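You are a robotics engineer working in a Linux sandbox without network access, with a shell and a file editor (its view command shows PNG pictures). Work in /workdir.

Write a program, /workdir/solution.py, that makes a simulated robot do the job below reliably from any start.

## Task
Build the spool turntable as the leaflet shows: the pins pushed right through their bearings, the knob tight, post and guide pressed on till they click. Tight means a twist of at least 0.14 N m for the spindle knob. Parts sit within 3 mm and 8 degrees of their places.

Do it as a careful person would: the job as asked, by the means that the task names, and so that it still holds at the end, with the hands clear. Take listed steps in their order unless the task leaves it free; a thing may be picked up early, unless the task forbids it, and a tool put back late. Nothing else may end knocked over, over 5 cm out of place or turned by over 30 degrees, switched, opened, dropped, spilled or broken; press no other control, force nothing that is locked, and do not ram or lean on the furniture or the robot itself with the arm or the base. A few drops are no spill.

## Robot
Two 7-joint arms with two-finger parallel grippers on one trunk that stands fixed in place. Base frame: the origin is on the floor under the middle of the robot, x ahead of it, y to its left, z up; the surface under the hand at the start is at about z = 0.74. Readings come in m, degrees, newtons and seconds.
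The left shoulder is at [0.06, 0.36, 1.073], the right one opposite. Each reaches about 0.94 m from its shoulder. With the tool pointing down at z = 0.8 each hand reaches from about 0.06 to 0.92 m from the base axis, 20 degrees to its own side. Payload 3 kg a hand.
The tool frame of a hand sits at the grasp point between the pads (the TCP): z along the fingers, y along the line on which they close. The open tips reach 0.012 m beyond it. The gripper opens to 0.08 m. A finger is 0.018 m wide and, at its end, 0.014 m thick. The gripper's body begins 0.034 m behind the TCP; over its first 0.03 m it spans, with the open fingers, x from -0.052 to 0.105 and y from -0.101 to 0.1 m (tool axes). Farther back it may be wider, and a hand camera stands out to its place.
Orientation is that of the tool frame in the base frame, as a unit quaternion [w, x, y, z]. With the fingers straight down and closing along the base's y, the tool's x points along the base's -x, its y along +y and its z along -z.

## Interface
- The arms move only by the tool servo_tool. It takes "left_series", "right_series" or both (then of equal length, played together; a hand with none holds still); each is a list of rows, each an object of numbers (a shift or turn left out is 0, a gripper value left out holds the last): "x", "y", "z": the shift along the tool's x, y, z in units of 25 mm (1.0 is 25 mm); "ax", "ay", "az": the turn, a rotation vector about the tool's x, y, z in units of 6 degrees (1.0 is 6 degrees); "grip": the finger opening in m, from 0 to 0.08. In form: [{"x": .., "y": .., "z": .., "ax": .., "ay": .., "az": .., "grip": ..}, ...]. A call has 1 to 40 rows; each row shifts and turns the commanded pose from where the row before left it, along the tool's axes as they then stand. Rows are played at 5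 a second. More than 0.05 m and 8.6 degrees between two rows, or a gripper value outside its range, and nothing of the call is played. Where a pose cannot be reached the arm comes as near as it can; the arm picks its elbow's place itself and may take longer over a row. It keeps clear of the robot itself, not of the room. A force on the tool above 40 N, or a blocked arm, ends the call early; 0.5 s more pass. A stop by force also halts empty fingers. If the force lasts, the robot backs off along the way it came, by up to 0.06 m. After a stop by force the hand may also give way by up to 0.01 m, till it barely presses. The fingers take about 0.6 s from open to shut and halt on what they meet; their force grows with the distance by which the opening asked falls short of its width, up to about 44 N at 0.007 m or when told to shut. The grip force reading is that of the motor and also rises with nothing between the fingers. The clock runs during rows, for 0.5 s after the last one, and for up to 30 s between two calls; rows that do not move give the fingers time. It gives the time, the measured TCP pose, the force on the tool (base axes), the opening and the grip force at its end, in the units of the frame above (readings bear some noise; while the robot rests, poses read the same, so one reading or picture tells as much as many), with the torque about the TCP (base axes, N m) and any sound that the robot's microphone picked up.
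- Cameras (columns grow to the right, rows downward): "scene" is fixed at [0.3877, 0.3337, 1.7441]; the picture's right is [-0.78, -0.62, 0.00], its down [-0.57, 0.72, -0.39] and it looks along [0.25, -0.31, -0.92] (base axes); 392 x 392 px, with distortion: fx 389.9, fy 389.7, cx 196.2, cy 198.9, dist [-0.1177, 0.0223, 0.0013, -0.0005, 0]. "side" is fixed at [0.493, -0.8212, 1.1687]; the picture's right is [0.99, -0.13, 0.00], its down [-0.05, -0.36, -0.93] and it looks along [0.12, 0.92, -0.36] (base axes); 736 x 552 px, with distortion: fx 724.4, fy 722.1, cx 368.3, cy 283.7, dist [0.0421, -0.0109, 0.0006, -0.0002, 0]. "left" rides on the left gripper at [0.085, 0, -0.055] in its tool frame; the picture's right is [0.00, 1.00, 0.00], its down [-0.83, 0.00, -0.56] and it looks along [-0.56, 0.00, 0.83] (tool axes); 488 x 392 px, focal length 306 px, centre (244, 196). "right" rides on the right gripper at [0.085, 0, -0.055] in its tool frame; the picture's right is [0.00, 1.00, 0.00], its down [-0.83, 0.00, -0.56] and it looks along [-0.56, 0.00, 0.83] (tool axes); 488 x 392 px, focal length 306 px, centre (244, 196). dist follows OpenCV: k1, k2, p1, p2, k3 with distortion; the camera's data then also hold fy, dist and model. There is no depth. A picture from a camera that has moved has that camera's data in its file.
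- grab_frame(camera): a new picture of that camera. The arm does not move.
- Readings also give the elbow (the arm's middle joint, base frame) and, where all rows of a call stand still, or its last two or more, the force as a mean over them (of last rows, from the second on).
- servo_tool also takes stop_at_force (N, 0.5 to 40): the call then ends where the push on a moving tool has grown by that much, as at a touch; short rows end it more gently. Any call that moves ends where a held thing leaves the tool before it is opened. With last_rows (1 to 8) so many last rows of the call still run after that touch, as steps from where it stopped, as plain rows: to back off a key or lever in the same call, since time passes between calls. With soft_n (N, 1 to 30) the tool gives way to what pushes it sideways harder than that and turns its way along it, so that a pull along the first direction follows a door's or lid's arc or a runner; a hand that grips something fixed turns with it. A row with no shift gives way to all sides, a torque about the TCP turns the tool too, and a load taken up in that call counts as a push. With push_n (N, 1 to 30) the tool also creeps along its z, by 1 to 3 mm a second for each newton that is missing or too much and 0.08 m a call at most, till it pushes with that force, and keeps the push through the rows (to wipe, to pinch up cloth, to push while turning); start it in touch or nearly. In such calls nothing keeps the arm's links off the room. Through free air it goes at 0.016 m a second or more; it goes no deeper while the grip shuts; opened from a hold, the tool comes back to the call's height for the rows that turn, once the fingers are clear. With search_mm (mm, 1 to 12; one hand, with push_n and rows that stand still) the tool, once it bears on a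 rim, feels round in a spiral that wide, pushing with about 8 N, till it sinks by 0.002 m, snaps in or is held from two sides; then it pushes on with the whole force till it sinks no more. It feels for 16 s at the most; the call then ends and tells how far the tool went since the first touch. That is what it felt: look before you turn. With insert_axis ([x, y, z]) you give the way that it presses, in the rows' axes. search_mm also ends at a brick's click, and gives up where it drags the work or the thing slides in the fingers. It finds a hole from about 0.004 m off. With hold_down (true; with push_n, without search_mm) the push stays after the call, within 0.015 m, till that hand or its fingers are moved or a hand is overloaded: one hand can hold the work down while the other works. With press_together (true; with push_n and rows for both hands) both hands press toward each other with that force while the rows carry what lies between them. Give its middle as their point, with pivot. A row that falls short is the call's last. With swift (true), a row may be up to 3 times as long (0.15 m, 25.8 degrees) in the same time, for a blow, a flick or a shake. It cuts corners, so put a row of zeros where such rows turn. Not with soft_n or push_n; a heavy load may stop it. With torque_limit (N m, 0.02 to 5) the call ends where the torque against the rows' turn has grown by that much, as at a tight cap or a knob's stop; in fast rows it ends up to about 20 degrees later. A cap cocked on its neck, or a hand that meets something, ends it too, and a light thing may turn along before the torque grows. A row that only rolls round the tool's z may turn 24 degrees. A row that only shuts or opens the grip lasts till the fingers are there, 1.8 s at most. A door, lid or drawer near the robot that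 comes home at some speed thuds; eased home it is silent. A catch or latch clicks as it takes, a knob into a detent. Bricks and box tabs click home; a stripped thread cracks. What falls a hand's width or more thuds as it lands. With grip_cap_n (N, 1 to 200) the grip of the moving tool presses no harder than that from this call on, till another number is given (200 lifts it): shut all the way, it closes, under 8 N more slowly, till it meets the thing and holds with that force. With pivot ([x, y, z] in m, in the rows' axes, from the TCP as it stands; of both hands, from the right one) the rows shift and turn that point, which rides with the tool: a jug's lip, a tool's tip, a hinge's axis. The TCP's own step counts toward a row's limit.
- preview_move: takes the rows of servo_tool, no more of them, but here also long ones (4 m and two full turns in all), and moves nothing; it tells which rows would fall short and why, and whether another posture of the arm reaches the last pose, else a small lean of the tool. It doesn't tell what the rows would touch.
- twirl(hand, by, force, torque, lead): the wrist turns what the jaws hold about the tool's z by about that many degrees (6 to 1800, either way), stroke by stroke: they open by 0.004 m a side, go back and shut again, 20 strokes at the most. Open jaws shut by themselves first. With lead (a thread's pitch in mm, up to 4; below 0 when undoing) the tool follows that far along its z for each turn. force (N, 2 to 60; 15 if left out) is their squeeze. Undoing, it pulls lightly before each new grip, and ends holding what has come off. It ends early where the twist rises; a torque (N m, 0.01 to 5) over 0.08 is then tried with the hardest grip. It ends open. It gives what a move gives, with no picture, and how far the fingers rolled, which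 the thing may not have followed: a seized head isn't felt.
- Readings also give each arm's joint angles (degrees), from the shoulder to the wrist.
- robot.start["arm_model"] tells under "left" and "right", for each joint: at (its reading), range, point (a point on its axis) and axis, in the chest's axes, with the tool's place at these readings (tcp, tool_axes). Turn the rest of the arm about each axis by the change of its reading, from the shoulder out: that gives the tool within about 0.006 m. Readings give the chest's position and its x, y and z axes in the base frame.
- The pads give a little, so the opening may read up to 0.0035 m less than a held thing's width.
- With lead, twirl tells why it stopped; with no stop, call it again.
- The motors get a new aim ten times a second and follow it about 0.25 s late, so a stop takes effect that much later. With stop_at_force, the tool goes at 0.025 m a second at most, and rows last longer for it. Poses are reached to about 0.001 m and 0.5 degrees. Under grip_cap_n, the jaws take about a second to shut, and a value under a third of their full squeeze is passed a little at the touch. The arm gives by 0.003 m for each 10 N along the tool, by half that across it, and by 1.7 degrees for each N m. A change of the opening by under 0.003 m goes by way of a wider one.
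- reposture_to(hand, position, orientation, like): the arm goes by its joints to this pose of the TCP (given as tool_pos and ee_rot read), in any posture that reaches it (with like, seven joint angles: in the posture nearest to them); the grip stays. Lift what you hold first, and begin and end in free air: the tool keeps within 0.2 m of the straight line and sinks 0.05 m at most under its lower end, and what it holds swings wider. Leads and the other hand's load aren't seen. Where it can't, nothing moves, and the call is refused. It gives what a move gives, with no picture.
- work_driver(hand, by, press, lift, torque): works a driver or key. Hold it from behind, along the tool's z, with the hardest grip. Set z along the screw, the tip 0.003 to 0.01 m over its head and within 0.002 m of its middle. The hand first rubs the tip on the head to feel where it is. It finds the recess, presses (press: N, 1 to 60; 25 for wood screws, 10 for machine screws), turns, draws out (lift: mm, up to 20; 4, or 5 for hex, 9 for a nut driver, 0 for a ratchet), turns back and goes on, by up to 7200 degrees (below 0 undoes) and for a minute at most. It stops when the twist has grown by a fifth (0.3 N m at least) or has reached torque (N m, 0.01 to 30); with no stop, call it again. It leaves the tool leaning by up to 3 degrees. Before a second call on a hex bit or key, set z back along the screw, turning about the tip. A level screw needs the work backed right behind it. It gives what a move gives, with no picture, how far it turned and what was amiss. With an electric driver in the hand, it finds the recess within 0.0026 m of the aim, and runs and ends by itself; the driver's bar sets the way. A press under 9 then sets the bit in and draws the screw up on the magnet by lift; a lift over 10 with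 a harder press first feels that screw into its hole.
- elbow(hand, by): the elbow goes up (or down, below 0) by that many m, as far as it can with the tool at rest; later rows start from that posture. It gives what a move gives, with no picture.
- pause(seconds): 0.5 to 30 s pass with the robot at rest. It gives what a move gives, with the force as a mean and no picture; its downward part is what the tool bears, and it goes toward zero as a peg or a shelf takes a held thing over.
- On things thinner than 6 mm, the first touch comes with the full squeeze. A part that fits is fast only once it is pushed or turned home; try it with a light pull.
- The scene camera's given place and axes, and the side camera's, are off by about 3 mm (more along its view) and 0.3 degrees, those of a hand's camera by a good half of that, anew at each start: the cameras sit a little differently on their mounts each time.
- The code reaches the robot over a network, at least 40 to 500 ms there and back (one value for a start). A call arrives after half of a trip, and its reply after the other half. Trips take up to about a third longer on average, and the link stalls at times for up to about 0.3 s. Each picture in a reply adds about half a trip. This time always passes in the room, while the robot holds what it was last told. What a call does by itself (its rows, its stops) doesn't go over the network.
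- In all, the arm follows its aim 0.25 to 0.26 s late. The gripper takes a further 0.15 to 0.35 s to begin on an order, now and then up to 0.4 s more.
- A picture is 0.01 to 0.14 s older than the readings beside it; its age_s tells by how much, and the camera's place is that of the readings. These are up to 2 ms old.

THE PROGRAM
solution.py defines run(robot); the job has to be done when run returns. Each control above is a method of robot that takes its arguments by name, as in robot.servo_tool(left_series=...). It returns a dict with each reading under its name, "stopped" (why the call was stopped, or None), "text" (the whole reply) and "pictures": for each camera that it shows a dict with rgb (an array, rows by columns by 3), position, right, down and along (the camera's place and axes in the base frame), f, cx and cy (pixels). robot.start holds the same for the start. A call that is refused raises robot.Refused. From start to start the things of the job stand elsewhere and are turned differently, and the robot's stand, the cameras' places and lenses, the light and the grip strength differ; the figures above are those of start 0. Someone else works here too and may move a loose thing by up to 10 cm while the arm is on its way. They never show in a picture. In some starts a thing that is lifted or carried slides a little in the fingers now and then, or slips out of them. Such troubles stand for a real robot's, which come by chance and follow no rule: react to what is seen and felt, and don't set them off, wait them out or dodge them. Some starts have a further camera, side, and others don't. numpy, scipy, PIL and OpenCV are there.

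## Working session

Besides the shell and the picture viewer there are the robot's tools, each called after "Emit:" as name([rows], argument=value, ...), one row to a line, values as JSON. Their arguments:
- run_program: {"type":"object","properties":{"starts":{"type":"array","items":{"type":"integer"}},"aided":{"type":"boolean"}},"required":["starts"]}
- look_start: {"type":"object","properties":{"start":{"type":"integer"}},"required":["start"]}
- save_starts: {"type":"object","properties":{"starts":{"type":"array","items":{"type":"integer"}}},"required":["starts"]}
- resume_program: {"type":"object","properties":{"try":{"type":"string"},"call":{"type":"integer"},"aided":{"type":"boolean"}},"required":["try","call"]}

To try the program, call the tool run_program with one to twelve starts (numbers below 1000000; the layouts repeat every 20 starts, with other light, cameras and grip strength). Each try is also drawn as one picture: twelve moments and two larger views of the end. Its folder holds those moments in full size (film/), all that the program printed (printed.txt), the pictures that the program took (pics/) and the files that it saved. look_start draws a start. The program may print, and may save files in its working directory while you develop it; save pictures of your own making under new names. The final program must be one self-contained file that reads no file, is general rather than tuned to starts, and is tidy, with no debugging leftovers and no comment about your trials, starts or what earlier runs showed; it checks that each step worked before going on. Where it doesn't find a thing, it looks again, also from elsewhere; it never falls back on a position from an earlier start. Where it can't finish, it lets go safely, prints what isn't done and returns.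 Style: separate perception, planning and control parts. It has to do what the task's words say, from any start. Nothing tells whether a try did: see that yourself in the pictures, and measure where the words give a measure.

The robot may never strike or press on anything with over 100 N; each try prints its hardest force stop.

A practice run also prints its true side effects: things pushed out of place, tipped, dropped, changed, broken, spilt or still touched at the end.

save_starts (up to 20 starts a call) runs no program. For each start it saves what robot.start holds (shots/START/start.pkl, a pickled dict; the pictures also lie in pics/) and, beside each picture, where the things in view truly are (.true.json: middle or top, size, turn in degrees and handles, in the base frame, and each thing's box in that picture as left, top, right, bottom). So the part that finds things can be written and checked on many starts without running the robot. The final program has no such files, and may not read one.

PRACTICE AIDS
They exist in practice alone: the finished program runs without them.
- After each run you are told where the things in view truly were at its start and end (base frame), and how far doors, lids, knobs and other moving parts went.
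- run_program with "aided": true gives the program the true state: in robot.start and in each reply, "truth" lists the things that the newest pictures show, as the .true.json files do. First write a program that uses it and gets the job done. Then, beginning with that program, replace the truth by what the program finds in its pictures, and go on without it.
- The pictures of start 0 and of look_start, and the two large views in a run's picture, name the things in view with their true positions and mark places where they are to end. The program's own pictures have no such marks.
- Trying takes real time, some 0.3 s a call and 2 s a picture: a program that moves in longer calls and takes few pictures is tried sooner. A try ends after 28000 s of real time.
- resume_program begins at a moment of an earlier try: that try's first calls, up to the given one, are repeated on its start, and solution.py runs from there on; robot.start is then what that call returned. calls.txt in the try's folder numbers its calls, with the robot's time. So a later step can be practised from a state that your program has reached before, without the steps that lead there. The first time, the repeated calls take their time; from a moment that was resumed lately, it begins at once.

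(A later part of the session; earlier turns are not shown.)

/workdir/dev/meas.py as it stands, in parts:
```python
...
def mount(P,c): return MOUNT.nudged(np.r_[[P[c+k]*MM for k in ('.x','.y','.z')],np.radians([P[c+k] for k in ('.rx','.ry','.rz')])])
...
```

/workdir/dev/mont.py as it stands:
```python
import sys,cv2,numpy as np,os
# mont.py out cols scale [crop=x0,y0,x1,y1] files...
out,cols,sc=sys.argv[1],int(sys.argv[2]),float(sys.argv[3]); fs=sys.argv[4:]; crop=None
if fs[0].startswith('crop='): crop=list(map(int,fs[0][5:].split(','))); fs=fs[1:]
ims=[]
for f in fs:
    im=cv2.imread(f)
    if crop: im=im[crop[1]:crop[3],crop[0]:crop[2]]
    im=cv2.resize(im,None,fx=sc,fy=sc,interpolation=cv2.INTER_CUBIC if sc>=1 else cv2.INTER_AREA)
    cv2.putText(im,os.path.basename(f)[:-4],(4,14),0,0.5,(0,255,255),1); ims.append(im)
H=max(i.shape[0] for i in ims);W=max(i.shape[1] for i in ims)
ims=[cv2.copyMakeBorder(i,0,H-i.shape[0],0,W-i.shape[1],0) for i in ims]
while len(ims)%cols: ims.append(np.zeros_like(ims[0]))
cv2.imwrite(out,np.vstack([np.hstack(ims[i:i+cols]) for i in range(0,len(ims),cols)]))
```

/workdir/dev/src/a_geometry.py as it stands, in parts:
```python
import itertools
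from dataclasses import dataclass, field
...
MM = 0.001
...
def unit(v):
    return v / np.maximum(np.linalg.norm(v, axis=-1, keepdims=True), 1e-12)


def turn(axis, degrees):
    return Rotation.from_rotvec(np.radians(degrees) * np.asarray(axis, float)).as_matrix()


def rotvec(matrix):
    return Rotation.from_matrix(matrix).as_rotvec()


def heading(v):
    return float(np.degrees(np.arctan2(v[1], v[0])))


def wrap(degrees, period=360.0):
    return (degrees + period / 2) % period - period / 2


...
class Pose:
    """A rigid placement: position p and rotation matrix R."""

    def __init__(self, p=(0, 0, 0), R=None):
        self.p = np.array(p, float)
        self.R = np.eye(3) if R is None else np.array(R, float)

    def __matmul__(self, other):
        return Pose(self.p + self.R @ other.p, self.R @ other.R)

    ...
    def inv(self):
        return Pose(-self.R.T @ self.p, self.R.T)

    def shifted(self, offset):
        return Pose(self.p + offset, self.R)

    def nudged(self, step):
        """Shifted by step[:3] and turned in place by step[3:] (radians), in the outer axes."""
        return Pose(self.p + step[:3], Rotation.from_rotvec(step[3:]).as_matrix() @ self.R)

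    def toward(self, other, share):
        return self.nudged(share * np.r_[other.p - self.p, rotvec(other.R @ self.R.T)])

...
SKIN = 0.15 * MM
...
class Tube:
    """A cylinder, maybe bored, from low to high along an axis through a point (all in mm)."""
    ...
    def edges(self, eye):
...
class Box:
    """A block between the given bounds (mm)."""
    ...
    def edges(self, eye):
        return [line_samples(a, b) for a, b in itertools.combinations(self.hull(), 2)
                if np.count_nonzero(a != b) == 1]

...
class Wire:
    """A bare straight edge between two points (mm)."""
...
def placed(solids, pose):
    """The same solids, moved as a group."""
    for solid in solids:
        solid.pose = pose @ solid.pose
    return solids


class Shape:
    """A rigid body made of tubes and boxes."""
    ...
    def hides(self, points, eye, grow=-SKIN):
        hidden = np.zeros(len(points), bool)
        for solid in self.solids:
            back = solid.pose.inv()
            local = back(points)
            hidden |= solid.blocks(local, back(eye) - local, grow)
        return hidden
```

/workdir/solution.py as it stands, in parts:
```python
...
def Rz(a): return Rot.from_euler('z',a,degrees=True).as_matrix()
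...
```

View /workdir/v/a.png

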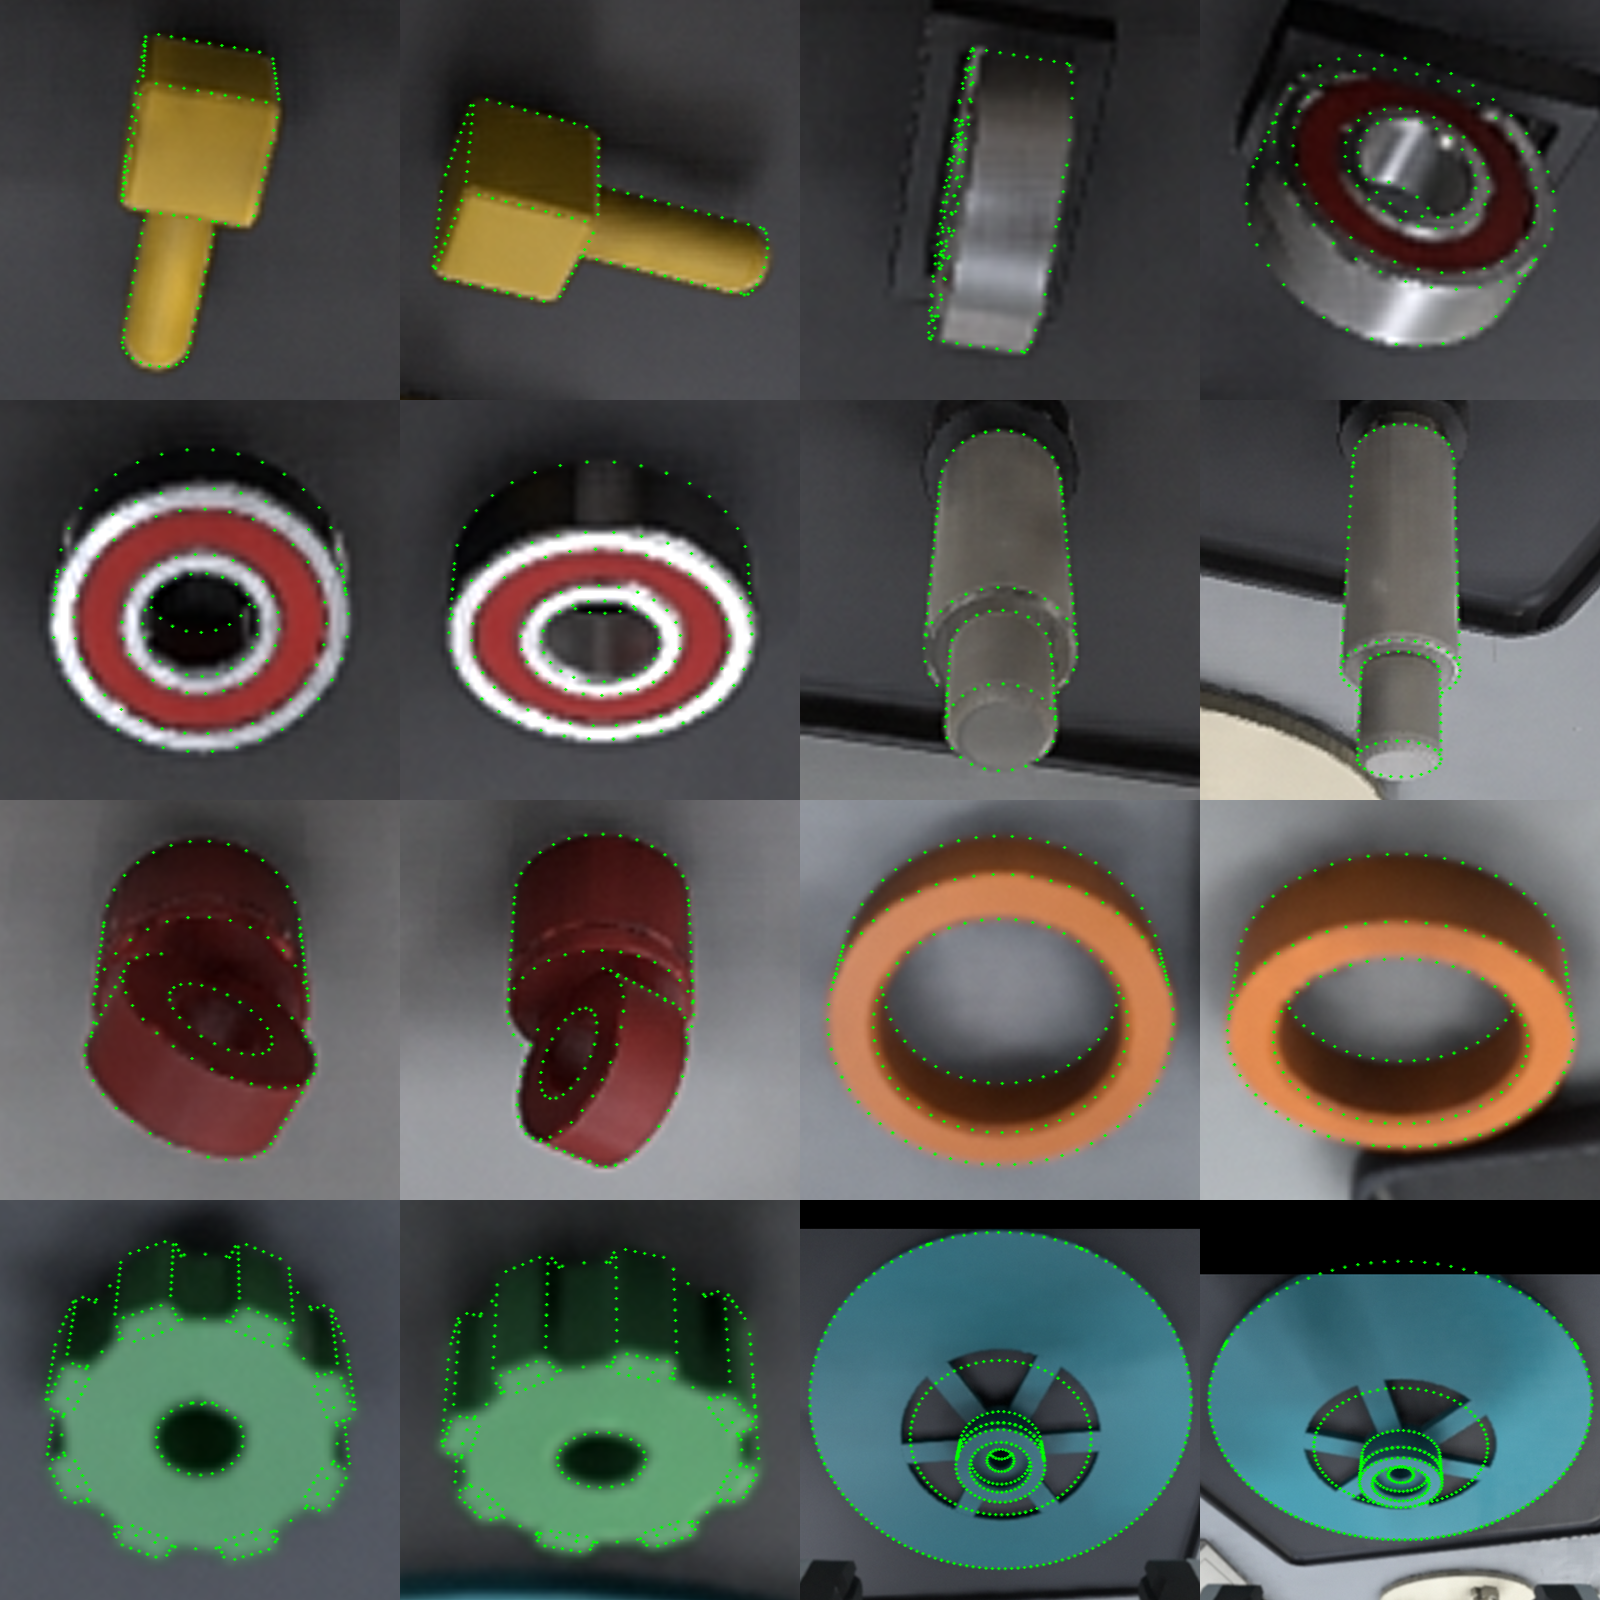

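```bash
cd /workdir/dev; cat > src/b_shapes.py <<'E'


# ======================================================================================
# The kit and the gripper, as shapes (mm). Every part has its own axis along z.
# ======================================================================================

FORK_ANGLES = (60, 180, 300)
FORK_RADIUS = 52.1
AXLE_HEIGHT = 22.0
CHEEK_FACE = 10.5
DISC_TOP = 7.7
SOCKET_RADIUS = 122.05
SOCKET_TOP = 20.8
SPINDLE_TOP = 64.6


def base_solids():
    solids = [Tube(77.9, 0, DISC_TOP, rims=(1,)),
              Wire((77, -15.85, DISC_TOP), (131, -15.85, DISC_TOP)),
              Wire((77, 15.85, DISC_TOP), (131, 15.85, DISC_TOP)),
              Wire((138, -10, DISC_TOP), (138, 10, DISC_TOP)),
              Tube(10.85, DISC_TOP, SOCKET_TOP, 5.2, at=(SOCKET_RADIUS, 0, 0)),
              Tube(8.85, DISC_TOP, 30.4), Tube(3.8, 30.4, 63.7)]
    for angle in FORK_ANGLES:
        fork = []
        for side in (-1, 1):
            low, high = sorted((FORK_RADIUS + side * 4.1, FORK_RADIUS + side * 10.37))
            fork += [Tube(7.35, low, high, 4.8, at=(0, 0, AXLE_HEIGHT), axis=X),
                     Box((low, high), (-6.35, 6.35), (DISC_TOP, 17)),
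                     Box((FORK_RADIUS - 4, FORK_RADIUS + 4), (side * 10, side * 12.45),
                         (DISC_TOP, 15.4))]
        solids += placed(fork, Pose(R=turn(Z, angle)))
    return solids


def knob_solids():
    lobes = [placed([Box((12.6, 14.8), (-2.7, 2.7), (0, 12.9))], Pose(R=turn(Z, a)))[0]
             for a in range(0, 360, 45)]
    return [Tube(13.1, 0, 12.9, 4.15)] + lobes


def platter_solids():
    spokes = [wire for a in range(0, 360, 60) for side in (-4.5, 4.5)
              for wire in placed([Wire((18, side, 4.8), (42, side, 4.8))], Pose(R=turn(Z, a)))]
    return [Tube(80, 0, 4.8, 43, rims=(1,)), Tube(17.9, 13, 20, 12.3, rims=(1,)),
            Tube(17.9, 4.8, 13, 5.5)] + spokes


SHAPES = {
    "base": Shape(base_solids()),
    "bearing": Shape([Tube(10.85, -3.5, 3.5, 4.25), Tube(9.3, -3.5, 3.5, 5.7)]),
    "pin": Shape([Box((-6.65, 6.65), (-6.65, 6.65), (-6.65, 6.65)), Tube(3.8, 6.65, 27)]),
    "platter": Shape(platter_solids()),
    "collar": Shape([Tube(25.5, 0.3, 13.7, 18.8)]),
    "knob": Shape(knob_solids()),
    "post": Shape([Tube(7.5, 13.3, 49.8), Tube(5, 49.8, 61.8), Tube(5, 1.2, 13.3)]),
    "guide": Shape([Tube(9.4, 0.2, 16.6), Tube(8.85, -3.85, 3.85, 4.6, at=(0, 0, 23.3), axis=X)]),
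}


def pad_edges(opening):
    """The straight edges of the finger pads that a hand's camera sees, in the tool frame."""
    wires = []
    for side in (-1, 1):
        def y(outward):
            return side * (opening / MM / 2 + outward)
        wires += [Wire((8.83, y(0.5), 9.1), (8.83, y(5), 9.1)),
                  Wire((8.83, y(5), 9.1), (8.83, y(9.4), 9.1)),
                  Wire((8.83, y(9.4), 9.1), (8.83, y(9.4), -5.8)),
                  Wire((8.83, y(14.3), 9.1), (8.83, y(14.3), -5.8)),
                  Wire((-8.83, y(0), -5.83), (-8.83, y(8), -5.83)),
                  Wire((-8.83, y(0.1), -5.8), (-8.83, y(0.1), 0))]
    return wires


def finger_shape(opening):
    """The fingers as solids that hide what lies behind them, in the tool frame."""
    half, solids = opening / MM / 2, []
    for side in (-1, 1):
        solids.append(Box((-8.8, 8.8), (side * half, side * (half + 14.3)), (-6, 9.3)))
        solids.append(Box((-5.5, 5.5), (side * half, side * (half + 14.3)), (9, 12)))
        for step in range(4):
            solids.append(Box((-9.3 - step / 2, 9.3 + step / 2),
                              (side * (half + 7.5 + 2.3 * step), side * (half + 17.5 + 3 * step)),
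                              (-6 - 4.5 * step, -10.5 - 4.5 * step)))
    return Shape(solids)
E
cat > src/c_camera.py <<'E'


# ======================================================================================
# Perception: cameras and edge fitting
# ======================================================================================

LOOK = unit(np.array([-0.085, 0, 0.125]))
NOMINAL_MOUNT = Pose((0.085, 0, -0.055), np.array([Y, np.cross(LOOK, Y), LOOK]).T)
DIRECTIONS = 8


def stated_camera(picture):
    axes = np.array([picture["right"], picture["down"], picture["along"]], float).T
    return Pose(picture["position"], Rotation.from_matrix(axes).as_matrix())


class View:
    """One picture from a hand's camera, with the pose of the tool when it was taken."""

    def __init__(self, picture, mount, opening):
        self.rgb = np.asarray(picture["rgb"])
        self.focal = float(picture["f"])
        self.centre = np.array([picture["cx"], picture["cy"]]) - 0.5
        self.size = np.array(self.rgb.shape[1::-1])
        self.tool = stated_camera(picture) @ NOMINAL_MOUNT.inv()
        self.mount, self.opening = mount, opening
        self.fingers = finger_shape(opening)
        self.smooth = cv2.GaussianBlur(self.rgb.astype(np.float32), (0, 0), 0.6)

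    @property
    def camera(self):
        return self.tool @ self.mount

    def project(self, points):
        local = self.camera.inv()(points)
        return local[..., :2] / np.maximum(local[..., 2:], 1e-3) * self.focal + self.centre

    def on_level(self, pixel, height):
        """The point at that height which shows at the pixel."""
        camera = self.camera
        ray = camera.R @ np.r_[(np.asarray(pixel) - self.centre) / self.focal, 1]
        return camera.p + ray * (height - camera.p[2]) / min(ray[2], -1e-3)

    def shows(self, points, others=()):
        """Which points are in the picture and behind neither the fingers nor other bodies."""
        pixels, eye = self.project(points), self.camera.p
        seen = (pixels > 4).all(1) & (pixels < self.size - 5).all(1)
        for shape, pose, grow in [(self.fingers, self.tool, 0.3 * MM)] + [
                (shape, pose, -SKIN) for shape, pose in others]:
            back = pose.inv()
            seen[seen] = ~shape.hides(back(points[seen]), back(eye), grow)
        return seen

    def visible_edges(self, shape, pose, others=()):
        """Edge points of a body that the picture shows: place, pixel and the edge's normal."""
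        eye = pose.inv()(self.camera.p)
        points, tangents = shape.edges(eye)
        keep = ~shape.hides(points, eye)
        keep[keep] = self.shows(pose(points[keep]), others)
        places = pose(points[keep])
        pixels = self.project(places)
        along = unit(self.project(pose(points[keep] + 1e-4 * tangents[keep])) - pixels)
        return places, pixels, np.c_[-along[:, 1], along[:, 0]]

    def nearest_edges(self, pixels, normals, reach):
        """How far along each normal the picture has an edge (pixels), and how strong it is."""
        steps = np.arange(-reach - 1.5, reach + 1.51, 0.5)
        across = pixels[:, None] + steps[None, :, None] * normals[:, None]
        along = np.c_[-normals[:, 1], normals[:, 0]][:, None]
        profile = 0
        for offset in (-0.8, 0, 0.8):
            grid = (across + offset * along).astype(np.float32)
            profile = profile + cv2.remap(self.smooth, grid[..., 0], grid[..., 1],
                                          cv2.INTER_CUBIC, borderMode=cv2.BORDER_REPLICATE) / 3
        slope = np.linalg.norm(profile[:, 2:] - profile[:, :-2], axis=2)
        before, middle, after, steps = slope[:, :-2], slope[:, 1:-1], slope[:, 2:], steps[2:-2]
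        merit = ((middle >= after) & (middle > before)) * np.sqrt(middle) * np.exp(
            -0.5 * (steps / (0.7 * reach)) ** 2)
        best = np.arange(len(pixels)), merit.argmax(1)
        a, b, c = before[best], middle[best], after[best]
        found = merit[best] > 0
        offset = steps[best[1]] + 0.25 * (a - c) / np.minimum(a - 2 * b + c, -1e-6)
        return np.where(found, offset, 0), b * found

    @functools.cached_property
    def edge_maps(self):
        """For each direction, how clearly every pixel lies on an edge across it (0 to 1)."""
        dx = cv2.Sobel(self.smooth, -1, 1, 0, scale=0.125)
        dy = cv2.Sobel(self.smooth, -1, 0, 1, scale=0.125)
        whole = np.sqrt((dx ** 2 + dy ** 2).sum(2)) + 1e-3
        maps = []
        for a in np.arange(DIRECTIONS) * np.pi / DIRECTIONS:
            slope = np.linalg.norm(np.cos(a) * dx + np.sin(a) * dy, axis=2)
            maps.append((slope / whole) ** 4 * slope ** 2 / (slope ** 2 + 8.0 ** 2))
        return np.array(maps, np.float32)

    def best_shift(self, pixels, normals, reach):
        """The shift in the picture that lays edge points on edges best, and how well."""
        span = np.arange(-reach, reach + 1)
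        which = np.round(np.arctan2(normals[:, 1], normals[:, 0]) / np.pi * DIRECTIONS)
        cells = np.round(pixels).astype(int)
        columns = np.clip(cells[:, 0, None] + span, 0, self.size[0] - 1)
        rows = np.clip(cells[:, 1, None] + span, 0, self.size[1] - 1)
        merit = self.edge_maps[which.astype(int)[:, None, None] % DIRECTIONS,
                               rows[:, :, None], columns[:, None, :]].mean(0)
        row, column = np.unravel_index(merit.argmax(), merit.shape)
        return np.array([span[column], span[row]], float), float(merit.max())


def leeway(x, y, z, roll, pitch, yaw, axes=np.eye(3)):
    """Weights that let a fit stray by about so many mm and degrees along the given axes."""
    spread = np.maximum(np.r_[np.array([x, y, z]) * MM, np.radians([roll, pitch, yaw])], 1e-7)
    frame = np.kron(np.eye(2), axes)
    return frame @ np.diag(spread ** -2) @ frame.T


def fit_pose(shape, start, views, weights, reaches=(4, 3, 2, 1.5, 1.5), others=()):
    """Move a body till its edges lie on those of the pictures.

    Gives the pose and the share of the visible edge points that found an edge.
    """
    pose, support = start, 0.0
    for reach in reaches:
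        rows, gaps, strengths = [], [], []
        for view in views:
            places, pixels, normals = view.visible_edges(shape, pose, others)
            if len(places) < 8:
                continue
            gap, strength = view.nearest_edges(pixels, normals, reach)
            local = view.camera.inv()(places)
            pull = np.c_[normals, -(normals * local[:, :2]).sum(1) / local[:, 2]]
            pull = (pull * view.focal / local[:, 2:]) @ view.camera.R.T
            rows.append(np.c_[pull, np.cross(places - pose.p, pull)])
            gaps.append(gap)
            strengths.append(strength)
        if not rows:
            return pose, 0.0
        rows, gaps, strengths = np.vstack(rows), np.concatenate(gaps), np.concatenate(strengths)
        home = np.r_[start.p - pose.p, rotvec(start.R @ pose.R.T)]
        step = np.zeros(6)
        for _ in range(6):
            trust = np.clip((strengths - 2) / 15, 0, 1) / (
                1 + ((gaps - rows @ step) / (0.25 * reach)) ** 2)
            step = np.linalg.solve(rows.T @ (rows * trust[:, None]) + weights,
                                   rows.T @ (trust * gaps) + weights @ home)
        pose = pose.nudged(step)
        support = float(np.mean((np.abs(gaps - rows @ step) < 0.8) & (strengths > 4)))
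    return pose, support


def find_mount(views):
    """Where the camera really sits on its gripper, from where its pictures show the pads."""
    lens = Pose(NOMINAL_MOUNT.p)
    pads = Shape(placed(pad_edges(views[0].opening), lens.inv()))
    own = [copy.copy(view) for view in views]
    for view in own:
        view.tool, view.mount, view.fingers = Pose(), NOMINAL_MOUNT, pads
    starts = []
    for view in own:
        tries = []
        for depth in np.arange(-8, 8.1, 1.0) * MM:
            pose = lens.shifted(depth * unit(-lens.p))
            _, pixels, normals = view.visible_edges(pads, pose)
            shift, merit = view.best_shift(pixels, normals, 28)
            tries.append((merit, pose.shifted(NOMINAL_MOUNT.R[:, :2] @ shift * 0.093 / view.focal)))
        starts.append(max(tries, key=lambda t: t[0])[1])
    weights = leeway(3, 3, 3, 0.1, 0.1, 0.2, NOMINAL_MOUNT.R)
    pose, support = max((fit_pose(pads, start, own, weights, (3, 2, 1.5, 1.5)) for start in starts),
                        key=lambda fit: fit[1])
    return lens @ pose.inv() @ NOMINAL_MOUNT, support
E
sed -i 's/^import itertools/import copy\nimport functools\nimport itertools/' src/a_geometry.py
cat > exp_lib.py <<'E'

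import pickle,sys,time
np.set_printoptions(suppress=True,linewidth=200,precision=1)
DOWN=np.diag([-1.,1,-1])
def down(yaw=0,pitch=0): return turn(Z,yaw)@turn(Y,-pitch)@DOWN
LOG=None
def log(*a):
    global LOG
    LOG=LOG or open('log.txt','w'); print(*a,file=LOG,flush=True)
class H:
    n=0
    def __init__(s,robot,h,state): s.r,s.h,s.st=robot,h,state; s.mount=NOMINAL_MOUNT; s.bias=np.zeros(3); s.aim=s.read()
    def __getitem__(s,k): return s.st['last'][s.h+'_'+k]
    def read(s): q=s['ee_rot']; return Pose(s['tool_pos'],Rotation.from_quat([q[1],q[2],q[3],q[0]]).as_matrix())
    def pose(s): return s.read().shifted(s.bias)
    def note(s,r):
        s.st['last']=r
        x=[l for l in r['text'].split('\n') if not l.startswith(('left_','right_','chest','time_s','left joints','right joints'))]
        if x: log('   >>',x)
    def servo(s,rows,**k):
        for i in range(0,len(rows),40):
            r=s.r.servo_tool(**{s.h+'_series':rows[i:i+40]},**k); s.note(r)
            if r['stopped']: break
        if r['stopped'] or 'push_n' in k or 'soft_n' in k: s.aim=s.read()
        return r
    def go(s,T,step=0.04,grip=None,still=0,**k):
        t=T.shifted(-s.bias); d,a=s.aim.gap(t); n=max(1,int(np.ceil(max(d/step,a/8)))); rows=[]; prev=s.aim
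        for i in range(n):
            nx=s.aim.toward(t,(i+1)/n); e=prev.inv()@nx; prev=nx
            rows.append(dict(zip(('x','y','z','ax','ay','az'),map(float,np.r_[e.p/0.025,np.degrees(rotvec(e.R))/6]))))
        if grip is not None: rows[0]['grip']=grip
        s.aim=t; r=s.servo(rows+[{}]*still,**k); m=s.pose()
        log('go',s.h,T.p/MM,'err',(m.p-T.p)/MM,np.degrees(rotvec(m.R@T.R.T)),'F',r.get(s.h+'_mean force',s['wrist_force']),'t',r['time_s'])
        return r
    def grip(s,w,**k): s.servo([dict(grip=w)],**k); log('grip',w,s['width'],s['grasp_force'])
    def look(s,name=''):
        r=s.r.grab_frame(camera=s.h); p=r['pictures'][s.h]; H.n+=1; f=f'{H.n:03d}_{name}'
        cv2.imwrite(f+'.png',p['rgb'][:,:,::-1]); v=View(p,s.mount,s['width']); pickle.dump((p,s.mount.p,s.mount.R,s['width'],r.get('truth')),open(f+'.pkl','wb'))
        s.bias=v.tool.p-s.read().p; s.truth=r.get('truth'); return v
    def show(s,*names):
        for t in s.truth:
            if any(n in t['name'] for n in names): log('   truth',t['name'],t['centre'],t['yaw'],t['tilt'],t['foot_top_z'])
def setup(robot):
    st=dict(last=robot.start); L,R=H(robot,'left',st),H(robot,'right',st)
    return L,R
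def tposes(truth):
    T={}
    for t in truth:
        n=t['name'].split()[-1]
        if 'yaw' not in t: continue
        c=np.array(t['centre']); Rz=turn(Z,t['yaw']); foot=np.r_[c[:2],t['foot_top_z'][0]]
        if n=='base': P=Pose(foot-Rz@[.030,0,0],Rz)
        elif n=='pin': P=Pose(c+Rz@[.0105,0,0],Rz@turn(Y,-90))
        elif n=='bearing': P=Pose(c,Rz@turn(X,t['tilt'])); n='bearing' if t['tilt']>45 else 'flat'
        elif n=='knob': P=Pose(foot,turn(Z,t['yaw']+9))
        else: P=Pose(foot,Rz)
        T.setdefault(n,[]).append(P)
    return T
def refit(h,name,P,w=(4,4,1,.01,.01,3),others=(),v=None):
    v=v or h.look(name); Q,s=fit_pose(SHAPES[name],P,[v],leeway(*w),(8,5,3,2,1.5,1.5),others)
    log('fit',name,Q.p/MM,'d',(Q.p-P.p)/MM,np.degrees(rotvec(Q.R@P.R.T)),round(s,2)); return Q
def calib(h):
    v=h.look('cal'); h.mount,s=find_mount([v]); log('mount',(h.mount.p-NOMINAL_MOUNT.p)/MM,s)
E
cat > mk.sh <<'E'
#!/bin/bash
# mk.sh: experiment build; the script body comes on stdin
cd /workdir/dev; cat src/a_geometry.py src/b_shapes.py src/c_camera.py exp_lib.py - > ../solution.py; python3 -m py_compile ../solution.py
E
chmod +x mk.sh; ./mk.sh <<'E'
def run(robot):
    L,R=setup(robot); T=tposes(robot.start['truth']); B=T['base'][0]
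    R.go(Pose([0.42,-0.35,1.0],down()))
    L.go(Pose(B.p+[-0.04,0,0.14],down())); calib(L); B=refit(L,'base',B,(4,4,4,.01,.01,3))
    forks=sorted(FORK_ANGLES,key=lambda a:abs(wrap(heading(B.x)+a+180+40)))[:2]
    for i,a in enumerate(forks):
        P=T['bearing'][i]; yaw=wrap(heading(P.z)+90,180)
        L.go(Pose(P.p+[0,0,0.1],down(yaw)),grip=0.03)
        L.go(Pose(P.p+[0,0,0.045],down(yaw))); P=refit(L,'bearing',P,(4,4,.1,.01,.01,.5))
        G=Pose(P.p+[0,0,0.011],down(yaw)); L.go(G,0.01); L.grip(0,grip_cap_n=20); G=L.pose()
        L.go(G.shifted([0,0,0.1]),0.02)
        F=B@Pose(R=turn(Z,a))@Pose([FORK_RADIUS*MM,0,AXLE_HEIGHT*MM]); yaw=wrap(heading(F.y)+30,180)-30
        L.go(Pose(F.p+[0,0,0.1],down(yaw))); L.go(Pose(F.p+[0,0,0.036],down(yaw)),0.02)
        B=refit(L,'base',B); L.show('bearing','base'); F=B@Pose(R=turn(Z,a))@Pose([FORK_RADIUS*MM,0,AXLE_HEIGHT*MM])
        L.go(Pose(F.p+[0,0,0.033],down(yaw)))
        L.go(Pose(F.p+[0,0,0.0205],down(yaw)),0.001,stop_at_force=3); L.look('in')
        L.grip(0.016); L.go(Pose(F.p+[0,0,0.05],down(yaw)),0.01); L.look('done'); L.show('bearing','base')
        L.go(Pose(F.p+[0,0,0.1],down(yaw)))
    for i,a in enumerate(forks):
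        P=T['pin'][i]; yaw=heading(P.z)
        L.go(Pose(P.p+[0,0,0.1],down(yaw)),grip=0.034)
        L.go(Pose(P.p+[0,0,0.045],down(yaw))); P=refit(L,'pin',P,(4,4,.1,.01,.01,2)); yaw=heading(P.z)
        G=Pose(P.p+[0,0,0.0065]-0.003*P.z,down(yaw)); L.go(G,0.01); L.grip(0,grip_cap_n=200); G=L.pose(); held=G.inv()@P; log('held',held.p/MM); held.p[1]=0
        L.go(G.shifted([0,0,0.1]),0.02)
        def at(r,z=0):
            F=B@Pose(R=turn(Z,a)); Rr=down(heading(-F.x)); return Pose(F([(FORK_RADIUS+CHEEK_FACE+7+r)*MM,0,(AXLE_HEIGHT+z)*MM])-Rr@held.p,Rr)
        L.go(at(26,90)); L.go(at(26,25)); B=refit(L,'base',B); L.go(at(26),0.01); v=L.look('pre'); B=refit(L,'base',B,v=v); refit(L,'pin',v.tool@held,(1,1,1,1,1,1),v=v);L.show('pin','base')
        L.go(at(24))
        for r in (18,12,6,0):
            L.go(at(r),0.001,still=5); v=L.look('push'); refit(L,'base',B,v=v); L.show('base')
        L.grip(0.03); L.go(at(0,90),0.01); L.look('end'); L.show('pin','base','bearing')
E
```

```text
(no output)
```

Emit:
run_program(starts=[3,8], aided=true)

```text
start 3: the program ran to its end; ended at 113 s after 82 calls; force stops 0; side effects: none; picture: runs/005_start3/film.png
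truly, at the start (base frame, m): turntable base middle [0.535, 0.011, 0.772], turned 30.0 degrees; ball bearing middle [0.539, 0.399, 0.757], turned -6.0 degrees; axle pin middle [0.449, 0.407, 0.753], turned 174.0 degrees; ball bearing middle [0.533, 0.344, 0.757], turned -6.0 degrees; axle pin middle [0.444, 0.353, 0.753], turned 174.0 degrees; ball bearing middle [0.528, 0.289, 0.757], turned -6.0 degrees; axle pin middle [0.438, 0.298, 0.753], turned 174.0 degrees; spool platter middle [0.498, -0.235, 0.756], turned -90.0 degrees; ball bearing middle [0.478, 0.254, 0.749], turned -96.0 degrees; spool collar middle [0.508, -0.394, 0.753], turned 178.0 degrees; spindle knob middle [0.363, -0.287, 0.746], turned 21.0 degrees; guide post middle [0.521, 0.204, 0.777], turned -96.0 degrees; filament guide middle [0.426, 0.179, 0.762], turned 160.0 degrees; platter tray middle [0.498, -0.28, 0.746], turned -90.0 degrees; bearing tray middle [0.471, 0.305, 0.748], turned -96.0 degrees; turntable leaflet middle [0.835, 0.098, 0.873], turned -85.0 degrees
truly, at the end (base frame, m): turntable base middle [0.54, 0.012, 0.772], turned 30.0 degrees; ball bearing middle [0.514, 0.048, 0.761], turned 0.0 degrees; axle pin middle [0.514, 0.056, 0.762], turned 0.0 degrees; ball bearing middle [0.469, -0.029, 0.761], turned -64.0 degrees; axle pin middle [0.459, -0.035, 0.762], turned -115.0 degrees; ball bearing middle [0.528, 0.289, 0.757], turned -6.0 degrees; axle pin middle [0.438, 0.298, 0.753], turned 174.0 degrees; spool platter middle [0.498, -0.235, 0.756], turned -90.0 degrees; ball bearing middle [0.478, 0.254, 0.749], turned -96.0 degrees; spool collar middle [0.508, -0.394, 0.753], turned 178.0 degrees; spindle knob middle [0.363, -0.287, 0.746], turned 21.0 degrees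; guide post middle [0.521, 0.204, 0.777], turned -96.0 degrees; filament guide middle [0.426, 0.179, 0.762], turned 160.0 degrees; platter tray middle [0.498, -0.28, 0.746], turned -90.0 degrees; bearing tray middle [0.471, 0.305, 0.748], turned -96.0 degrees; turntable leaflet middle [0.835, 0.098, 0.873], turned -85.0 degrees

start 8: the program ran to its end; ended at 118 s after 82 calls; force stops 0; side effects: none; picture: runs/005_start8/film.png
truly, at the start (base frame, m): turntable base middle [0.458, 0.105, 0.772], turned 92.0 degrees; ball bearing middle [0.614, 0.486, 0.757], turned -1.0 degrees; axle pin middle [0.524, 0.488, 0.753], turned 179.0 degrees; ball bearing middle [0.613, 0.431, 0.757], turned -1.0 degrees; axle pin middle [0.523, 0.433, 0.753], turned 179.0 degrees; ball bearing middle [0.611, 0.376, 0.757], turned -1.0 degrees; axle pin middle [0.521, 0.378, 0.753], turned 179.0 degrees; spool platter middle [0.548, -0.135, 0.756], turned -90.0 degrees; ball bearing middle [0.564, 0.337, 0.749], turned -91.0 degrees; spool collar middle [0.571, -0.287, 0.753], turned 25.0 degrees; spindle knob middle [0.544, -0.386, 0.746], turned -173.0 degrees; guide post middle [0.611, 0.291, 0.777], turned -91.0 degrees; filament guide middle [0.428, 0.286, 0.756], turned -146.0 degrees; turntable leaflet middle [0.841, 0.018, 0.873], turned -82.0 degrees; platter tray middle [0.548, -0.18, 0.746], turned -90.0 degrees; bearing tray middle [0.553, 0.387, 0.748], turned -91.0 degrees
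truly, at the end (base frame, m): turntable base middle [0.523, 0.079, 0.772], turned 93.0 degrees; ball bearing middle [0.421, 0.092, 0.743], turned 162.0 degrees; axle pin middle [0.41, 0.105, 0.75], turned -125.0 degrees; ball bearing middle [0.492, 0.091, 0.759], turned -89.0 degrees; axle pin middle [0.512, 0.098, 0.755], turned 31.0 degrees; ball bearing middle [0.611, 0.376, 0.757], turned -1.0 degrees; axle pin middle [0.521, 0.378, 0.753], turned 179.0 degrees; spool platter middle [0.548, -0.135, 0.756], turned -90.0 degrees; ball bearing middle [0.564, 0.337, 0.749], turned -91.0 degrees; spool collar middle [0.571, -0.287, 0.753], turned 25.0 degrees; spindle knob middle [0.544, -0.386, 0.746], turned -173.0 degrees; guide post middle [0.611, 0.291, 0.777], turned -91.0 degrees; filament guide middle [0.428, 0.286, 0.756], turned -146.0 degrees; platter tray middle [0.548, -0.18, 0.746], turned -90.0 degrees; bearing tray middle [0.553, 0.387, 0.748], turned -91.0 degrees; turntable leaflet middle [0.841, 0.018, 0.873], turned -82.0 degrees
```

```bash
cd /workdir; grep -v tray runs/005_start3/log.txt | cut -c1-220; python3 dev/mont.py v/a.png 5 1.6 crop=124,150,364,392 runs/005_start3/0{03,04,05,06,11,12,13,14,15,16,17,18,21,23,25}*.png
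```

```text
go right [ 420. -350. 1000.] err [0.1 1.8 1.1] [ 0.2 -0.1  0.1] F [-0.2, -0.2, 0.2] t 1.8
go left [469.  -4. 880.] err [ 0.1 -0.9 -0.5] [0.2 0.  0.1] F [-0.3, -0.6, 0.7] t 4.4
mount [ 0.7 -1.2  5.4] 0.9761904761904762
fit base [509.8  -4.  740.1] d [0.7 0.  0.1] [ 0.  -0.  -0.3] 0.78
go left [539. 399. 857.] err [ 1.3 -1.2 -0.7] [-0.3 -0.1  0. ] F [0.0, -0.3, 0.5] t 7.9
go left [539. 399. 802.] err [ 0.3 -1.8 -1.4] [-0.1 -0.1  0. ] F [0.8, 0.3, 0.2] t 8.9
fit bearing [540.2 398.5 757. ] d [ 1.2 -0.5 -0. ] [-0.   0.   0.2] 0.93
go left [540.2 398.5 768. ] err [ 0.1 -0.4 -0.5] [-0.1 -0.1  0. ] F [-0.2, -0.3, -0.1] t 10.7
grip 0 0.0068 16.8
go left [540.2 398.2 867.7] err [-0.1  0.  -2.3] [-0.   0.   0.1] F [1.4, 0.3, -0.2] t 15.2
go left [510.1  48.1 862.1] err [ 1.3 -0.5 -1.5] [ 0.1 -0.1 -0.1] F [-0.2, 0.2, -0.9] t 17.6
go left [510.1  48.1 798.1] err [ 0.4  0.7 -1.1] [-0.  -0.1 -0.2] F [0.0, 0.6, 0.8] t 19.1
fit base [509.9  -4.  740.2] d [ 0.1 -0.1  0.1] [-0. -0. -0.] 0.71
   truth turntable base [0.535, 0.011, 0.772] 30.0 0 [0.74, 0.805]
   truth ball bearing [0.509, 0.049, 0.786] 0.0 90 [0.774, 0.799]
   truth ball bearing [0.533, 0.344, 0.757] -6.0 90 [0.745, 0.769]
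   truth ball bearing [0.528, 0.289, 0.757] -6.0 90 [0.745, 0.769]
   truth ball bearing [0.478, 0.254, 0.749] -96.0 0 [0.746, 0.753]
go left [510.2  48.1 795.2] err [ 0.1  0.6 -0.9] [-0.  -0.1 -0.1] F [0.3, -0.3, 0.6] t 20.2
   >> ["stopped in row 6 (left hand): the force on the tool changed by as much as was asked; the commanded pose now lies on the row's line, as far along as the tool got"]
go left [510.2  48.1 782.7] err [0.1 0.6 8.1] [-0.  -0.1 -0.1] F [0.4, 0.1, 0.4] t 22.1
grip 0.016 0.0159 0.0
go left [510.2  48.1 812.2] err [-0.7 -0.4  0. ] [-0.  -0.1 -0.1] F [0.3, -0.5, -0.1] t 25.1
   truth turntable base [0.535, 0.011, 0.772] 30.0 0 [0.74, 0.805]
   truth ball bearing [0.509, 0.048, 0.761] 0.0 90 [0.748, 0.774]
   truth ball bearing [0.533, 0.344, 0.757] -6.0 90 [0.745, 0.769]
   truth ball bearing [0.528, 0.289, 0.757] -6.0 90 [0.745, 0.769]
   truth ball bearing [0.478, 0.254, 0.749] -96.0 0 [0.746, 0.753]
go left [510.2  48.1 862.2] err [ 0.3 -2.3  0.4] [-0.  -0.1 -0.1] F [0.7, -0.3, -0.5] t 26.4
go left [533. 344. 857.] err [-0.2  0.3  1.4] [-0.2  0.2  0. ] F [-0.2, 0.4, 1.1] t 28.6
go left [533. 344. 802.] err [-0.3 -0.9  1.9] [0.  0.2 0.2] F [0.0, 0.2, 1.1] t 29.7
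fit bearing [535.  344.1 757. ] d [ 2.   0.1 -0. ] [-0.   0.   0.3] 0.9
go left [535.  344.1 768. ] err [ 0.3 -0.6  0.1] [0.  0.2 0.2] F [0.0, 0.3, -0.4] t 31.3
grip 0 0.0064 24.2
go left [535.2 343.5 868.2] err [ 0.5 -0.9  0.4] [0. 0. 0.] F [-0.1, 0.6, -0.2] t 35.1
go left [464.6 -29.8 862.2] err [ 1.7 -1.   0.2] [-0.   0.2  0.1] F [-1.0, -0.1, -0.3] t 38.0
go left [464.6 -29.8 798.2] err [ 1.5 -0.2 -0.7] [-0.   0.2  0.2] F [-0.5, -1.0, 0.5] t 39.5
fit base [509.7  -3.7 740.4] d [-0.2  0.3  0.2] [ 0. -0.  0.] 0.65
   truth turntable base [0.535, 0.011, 0.772] 30.0 0 [0.74, 0.805]
   truth ball bearing [0.509, 0.048, 0.761] 0.0 90 [0.748, 0.774]
   truth ball bearing [0.465, -0.03, 0.786] -59.0 90 [0.774, 0.799]
   truth ball bearing [0.528, 0.289, 0.757] -6.0 90 [0.745, 0.769]
   truth ball bearing [0.478, 0.254, 0.749] -96.0 0 [0.746, 0.753]
go left [464.4 -29.5 795.3] err [ 1.7 -0.4  0.5] [-0.   0.2  0.2] F [-0.3, 0.3, -0.4] t 40.6
go left [464.4 -29.5 782.8] err [ 0.8 -0.8 -0.5] [-0.   0.2  0.2] F [-0.2, 0.2, -1.0] t 43.8
grip 0.016 0.0158 0.0
go left [464.4 -29.5 812.3] err [ 0.3 -0.7 -1.2] [-0.1  0.2  0.3] F [-0.7, 0.2, -0.8] t 46.3
   truth turntable base [0.535, 0.011, 0.772] 30.0 0 [0.74, 0.805]
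   truth ball bearing [0.509, 0.048, 0.761] 0.0 90 [0.748, 0.774]
   truth ball bearing [0.463, -0.03, 0.761] -61.0 90 [0.748, 0.774]
   truth ball bearing [0.528, 0.289, 0.757] -6.0 90 [0.745, 0.769]
   truth ball bearing [0.478, 0.254, 0.749] -96.0 0 [0.746, 0.753]
go left [464.4 -29.5 862.3] err [ 0.7 -1.4 -0.1] [-0.1  0.2  0.1] F [0.2, 0.2, 0.3] t 47.7
go left [438.6 408.1 853. ] err [-1.2 -1.2 -0.2] [ 0.1 -0.   0.3] F [0.0, -0.1, -1.3] t 50.8
go left [438.6 408.1 798. ] err [ 1.4 -0.2 -0.2] [ 0.1 -0.   0.2] F [0.1, 0.3, 0.0] t 51.8
fit pin [439.7 408.2 753. ] d [ 1.1  0.1 -0. ] [0.  0.  0.6] 0.84
go left [436.7 408.4 759.5] err [ 1.1 -0.5  0.5] [ 0.1 -0.   0.1] F [0.0, 0.2, 0.1] t 53.5
grip 0 0.0131 28.4
held [-1.9  0.1  6.8]
go left [437.8 408.2 859.8] err [ 0.  -1.   0.1] [0.  0.1 0. ] F [0.2, -0.7, -1.0] t 56.5
go left [510.2  93.8 859.2] err [1.3 0.5 1.3] [-0.  -0.2  0.2] F [-0.7, 0.2, -1.0] t 59.4
go left [510.2  93.8 794.2] err [ 1.5 -0.8  2.2] [-0.  -0.2  0. ] F [-0.1, -0.3, -0.2] t 60.4
fit base [509.7  -3.8 740.2] d [ 0.  -0.2 -0.2] [-0.  0. -0.] 0.42
go left [510.2  93.6 769. ] err [ 1.4 -1.7  1.8] [0.  0.  0.2] F [0.4, 0.0, -0.7] t 61.9
fit base [509.9  -3.9 740. ] d [ 0.2 -0.1 -0.2] [-0.   0.  -0.3] 0.49
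fit pin [511.6  89.2 763.9] d [ 0.1 -0.7 -0. ] [0.9 0.1 0.1] 0.69
   truth turntable base [0.535, 0.011, 0.772] 30.0 0 [0.74, 0.805]
   truth axle pin [0.51, 0.079, 0.764] 15.0 90 [0.757, 0.771]
   truth axle pin [0.444, 0.353, 0.753] 174.0 90 [0.746, 0.76]
   truth axle pin [0.438, 0.298, 0.753] 174.0 90 [0.746, 0.76]
   truth spindle knob [0.363, -0.287, 0.746] 21.0 0 [0.74, 0.753]
go left [511.   91.6 768.8] err [ 0.9 -0.8  1.1] [0. 0. 0.] F [-1.2, -0.2, 0.3] t 63.1
go left [510.9  85.6 768.8] err [ 0.3 -0.8  0.3] [ 0.   0.  -0.1] F [-1.26, 0.46, 1.07] t 66.1
fit base [510.1  -4.  740.1] d [ 0.2 -0.1  0.2] [-0.  -0.  -0.2] 0.47
   truth turntable base [0.535, 0.01, 0.772] 29.0 0 [0.74, 0.805]
go left [510.9  79.6 768.8] err [ 0.2 -0.4  0.2] [0. 0. 0.] F [-0.15, 0.45, -0.11] t 69.6
fit base [510.2  -3.9 740.2] d [0.3 0.  0.2] [-0.  -0.  -0.1] 0.49
   truth turntable base [0.535, 0.01, 0.772] 29.0 0 [0.74, 0.805]
go left [510.8  73.6 768.8] err [-0.2 -1.2  0.5] [0. 0. 0.] F [1.14, -0.07, -0.04] t 72.7
fit base [510.2  -4.1 740.4] d [ 0.3 -0.2  0.4] [-0.   0.  -0.1] 0.44
   truth turntable base [0.535, 0.01, 0.772] 29.0 0 [0.74, 0.805]
go left [510.7  67.6 768.8] err [ 0.6 -1.   0.7] [0. 0. 0.] F [-0.5, 1.23, -0.11] t 75.8
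fit base [510.2  -4.9 740.1] d [ 0.4 -0.9  0.1] [-0.   0.  -0.1] 0.4
   truth turntable base [0.535, 0.01, 0.772] 29.0 0 [0.74, 0.805]
grip 0.03 0.0301 0.1
go left [510.7  67.6 858.8] err [-1.1 -1.1  0.8] [0. 0. 0.] F [0.2, 0.3, -0.1] t 80.0
   truth turntable base [0.535, 0.01, 0.772] 29.0 0 [0.74, 0.805]
   truth ball bearing [0.51, 0.046, 0.761] -1.0 90 [0.747, 0.775]
   truth axle pin [0.51, 0.054, 0.762] -1.0 90 [0.754, 0.769]
   truth ball bearing [0.464, -0.03, 0.761] -61.0 90 [0.748, 0.774]
   truth axle pin [0.444, 0.353, 0.753] 174.0 90 [0.746, 0.76]
   truth ball bearing [0.528, 0.289, 0.757] -6.0 90 [0.745, 0.769]
   truth axle pin [0.438, 0.298, 0.753] 174.0 90 [0.746, 0.76]
   truth ball bearing [0.478, 0.254, 0.749] -96.0 0 [0.746, 0.753]
   truth spindle knob [0.363, -0.287, 0.746] 21.0 0 [0.74, 0.753]
go left [433.6 354.1 853. ] err [ 1.1 -0.8  0.8] [-0.1  0.1  0.2] F [-0.5, 0.6, 0.1] t 83.0
go left [433.6 354.1 798. ] err [-0.4 -1.9  0.9] [0.  0.2 0. ] F [-0.4, -0.3, 0.4] t 84.1
fit pin [434.5 353.6 753. ] d [ 0.9 -0.5  0. ] [-0.   0.   0.7] 0.94
go left [431.5 353.9 759.5] err [-0.5 -1.1  1.8] [0.  0.2 0.1] F [0.4, 0.0, 0.8] t 85.9
grip 0 0.0131 27.8
held [-3.4  1.2  8.4]
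go left [431.1 352.7 861.4] err [ 0.1 -0.8  0.5] [0. 0. 0.] F [-0.3, -0.2, -0.1] t 89.0
go left [423.6 -52.4 860.4] err [-1.4 -1.7  0.8] [-0.1 -0.  -0. ] F [-0.3, 1.1, 0.4] t 91.8
go left [423.6 -52.4 795.4] err [-0.  -2.8  2.1] [-0.2 -0.1 -0. ] F [-0.2, 0.1, 0.3] t 92.9
fit base [510.1  -4.4 740.1] d [ 0.3 -0.5  0.1] [ 0. -0.  0.] 0.43
go left [423.9 -52.9 770.5] err [ 0.6 -1.8  1.4] [-0.1 -0.  -0. ] F [0.0, 0.2, -0.5] t 94.4
fit base [510.1  -4.8 740. ] d [ 0.  -0.4 -0.1] [ 0.  -0.   0.4] 0.52
fit pin [428.2 -53.3 764.4] d [ 0.7 -0.1  0.5] [-0.4  0.6 -0.1] 0.63
   truth turntable base [0.535, 0.01, 0.772] 29.0 0 [0.74, 0.805]
   truth axle pin [0.51, 0.054, 0.762] -1.0 90 [0.754, 0.769]
   truth axle pin [0.437, -0.048, 0.764] -48.0 90 [0.757, 0.771]
   truth axle pin [0.438, 0.298, 0.753] 174.0 90 [0.746, 0.76]
   truth spindle knob [0.363, -0.287, 0.746] 21.0 0 [0.74, 0.753]
go left [426.  -53.  770.4] err [-0.9 -1.4  1. ] [-0.1 -0.   0. ] F [0.9, 1.1, 0.0] t 95.6
go left [431.2 -50.  770.4] err [-1.4 -0.8  0.6] [-0.1  0.1  0. ] F [-0.83, 0.1, -0.67] t 98.7
fit base [510.3  -5.  739.9] d [ 0.2 -0.2 -0. ] [ 0.  -0.  -0.5] 0.41
   truth turntable base [0.536, 0.009, 0.772] 30.0 0 [0.74, 0.805]
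go left [436.4 -47.  770.4] err [-0.7 -1.1  0.4] [-0.1 -0.   0. ] F [-0.09, -0.07, 0.1] t 101.8
fit base [510.9  -5.3 740.2] d [ 0.7 -0.5  0.2] [ 0.  -0.  -0.1] 0.45
   truth turntable base [0.536, 0.009, 0.772] 30.0 0 [0.74, 0.805]
go left [441.6 -44.  770.4] err [ 0.1 -1.3  0.6] [-0.1 -0.   0. ] F [-0.05, -0.21, -0.19] t 105.1
fit base [512.2  -5.1 740.2] d [ 2.1 -0.3  0.2] [ 0.  -0.   0.1] 0.44
   truth turntable base [0.537, 0.01, 0.772] 30.0 0 [0.74, 0.805]
go left [446.8 -41.  770.4] err [ 0.7 -0.8  0.5] [-0.1  0.1  0. ] F [-0.17, -0.12, -1.51] t 108.2
fit base [510.2  -4.3 739.5] d [ 0.1  0.5 -0.5] [0.  0.  1.5] 0.26
   truth turntable base [0.54, 0.012, 0.772] 30.0 0 [0.74, 0.805]
grip 0.03 0.0301 0.1
go left [446.8 -41.  860.4] err [-0.5 -1.   0.9] [-0.1  0.1 -0.1] F [-0.4, -0.2, -0.6] t 112.4
   truth turntable base [0.54, 0.012, 0.772] 30.0 0 [0.74, 0.805]
   truth ball bearing [0.514, 0.048, 0.761] 0.0 90 [0.747, 0.776]
   truth axle pin [0.514, 0.056, 0.762] 0.0 90 [0.754, 0.769]
   truth ball bearing [0.469, -0.029, 0.761] -64.0 89 [0.748, 0.775]
   truth axle pin [0.459, -0.035, 0.762] -115.0 89 [0.754, 0.769]
   truth ball bearing [0.528, 0.289, 0.757] -6.0 90 [0.745, 0.769]
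   truth axle pin [0.438, 0.298, 0.753] 174.0 90 [0.746, 0.76]
   truth ball bearing [0.478, 0.254, 0.749] -96.0 0 [0.746, 0.753]
   truth spindle knob [0.363, -0.287, 0.746] 21.0 0 [0.74, 0.753]
```

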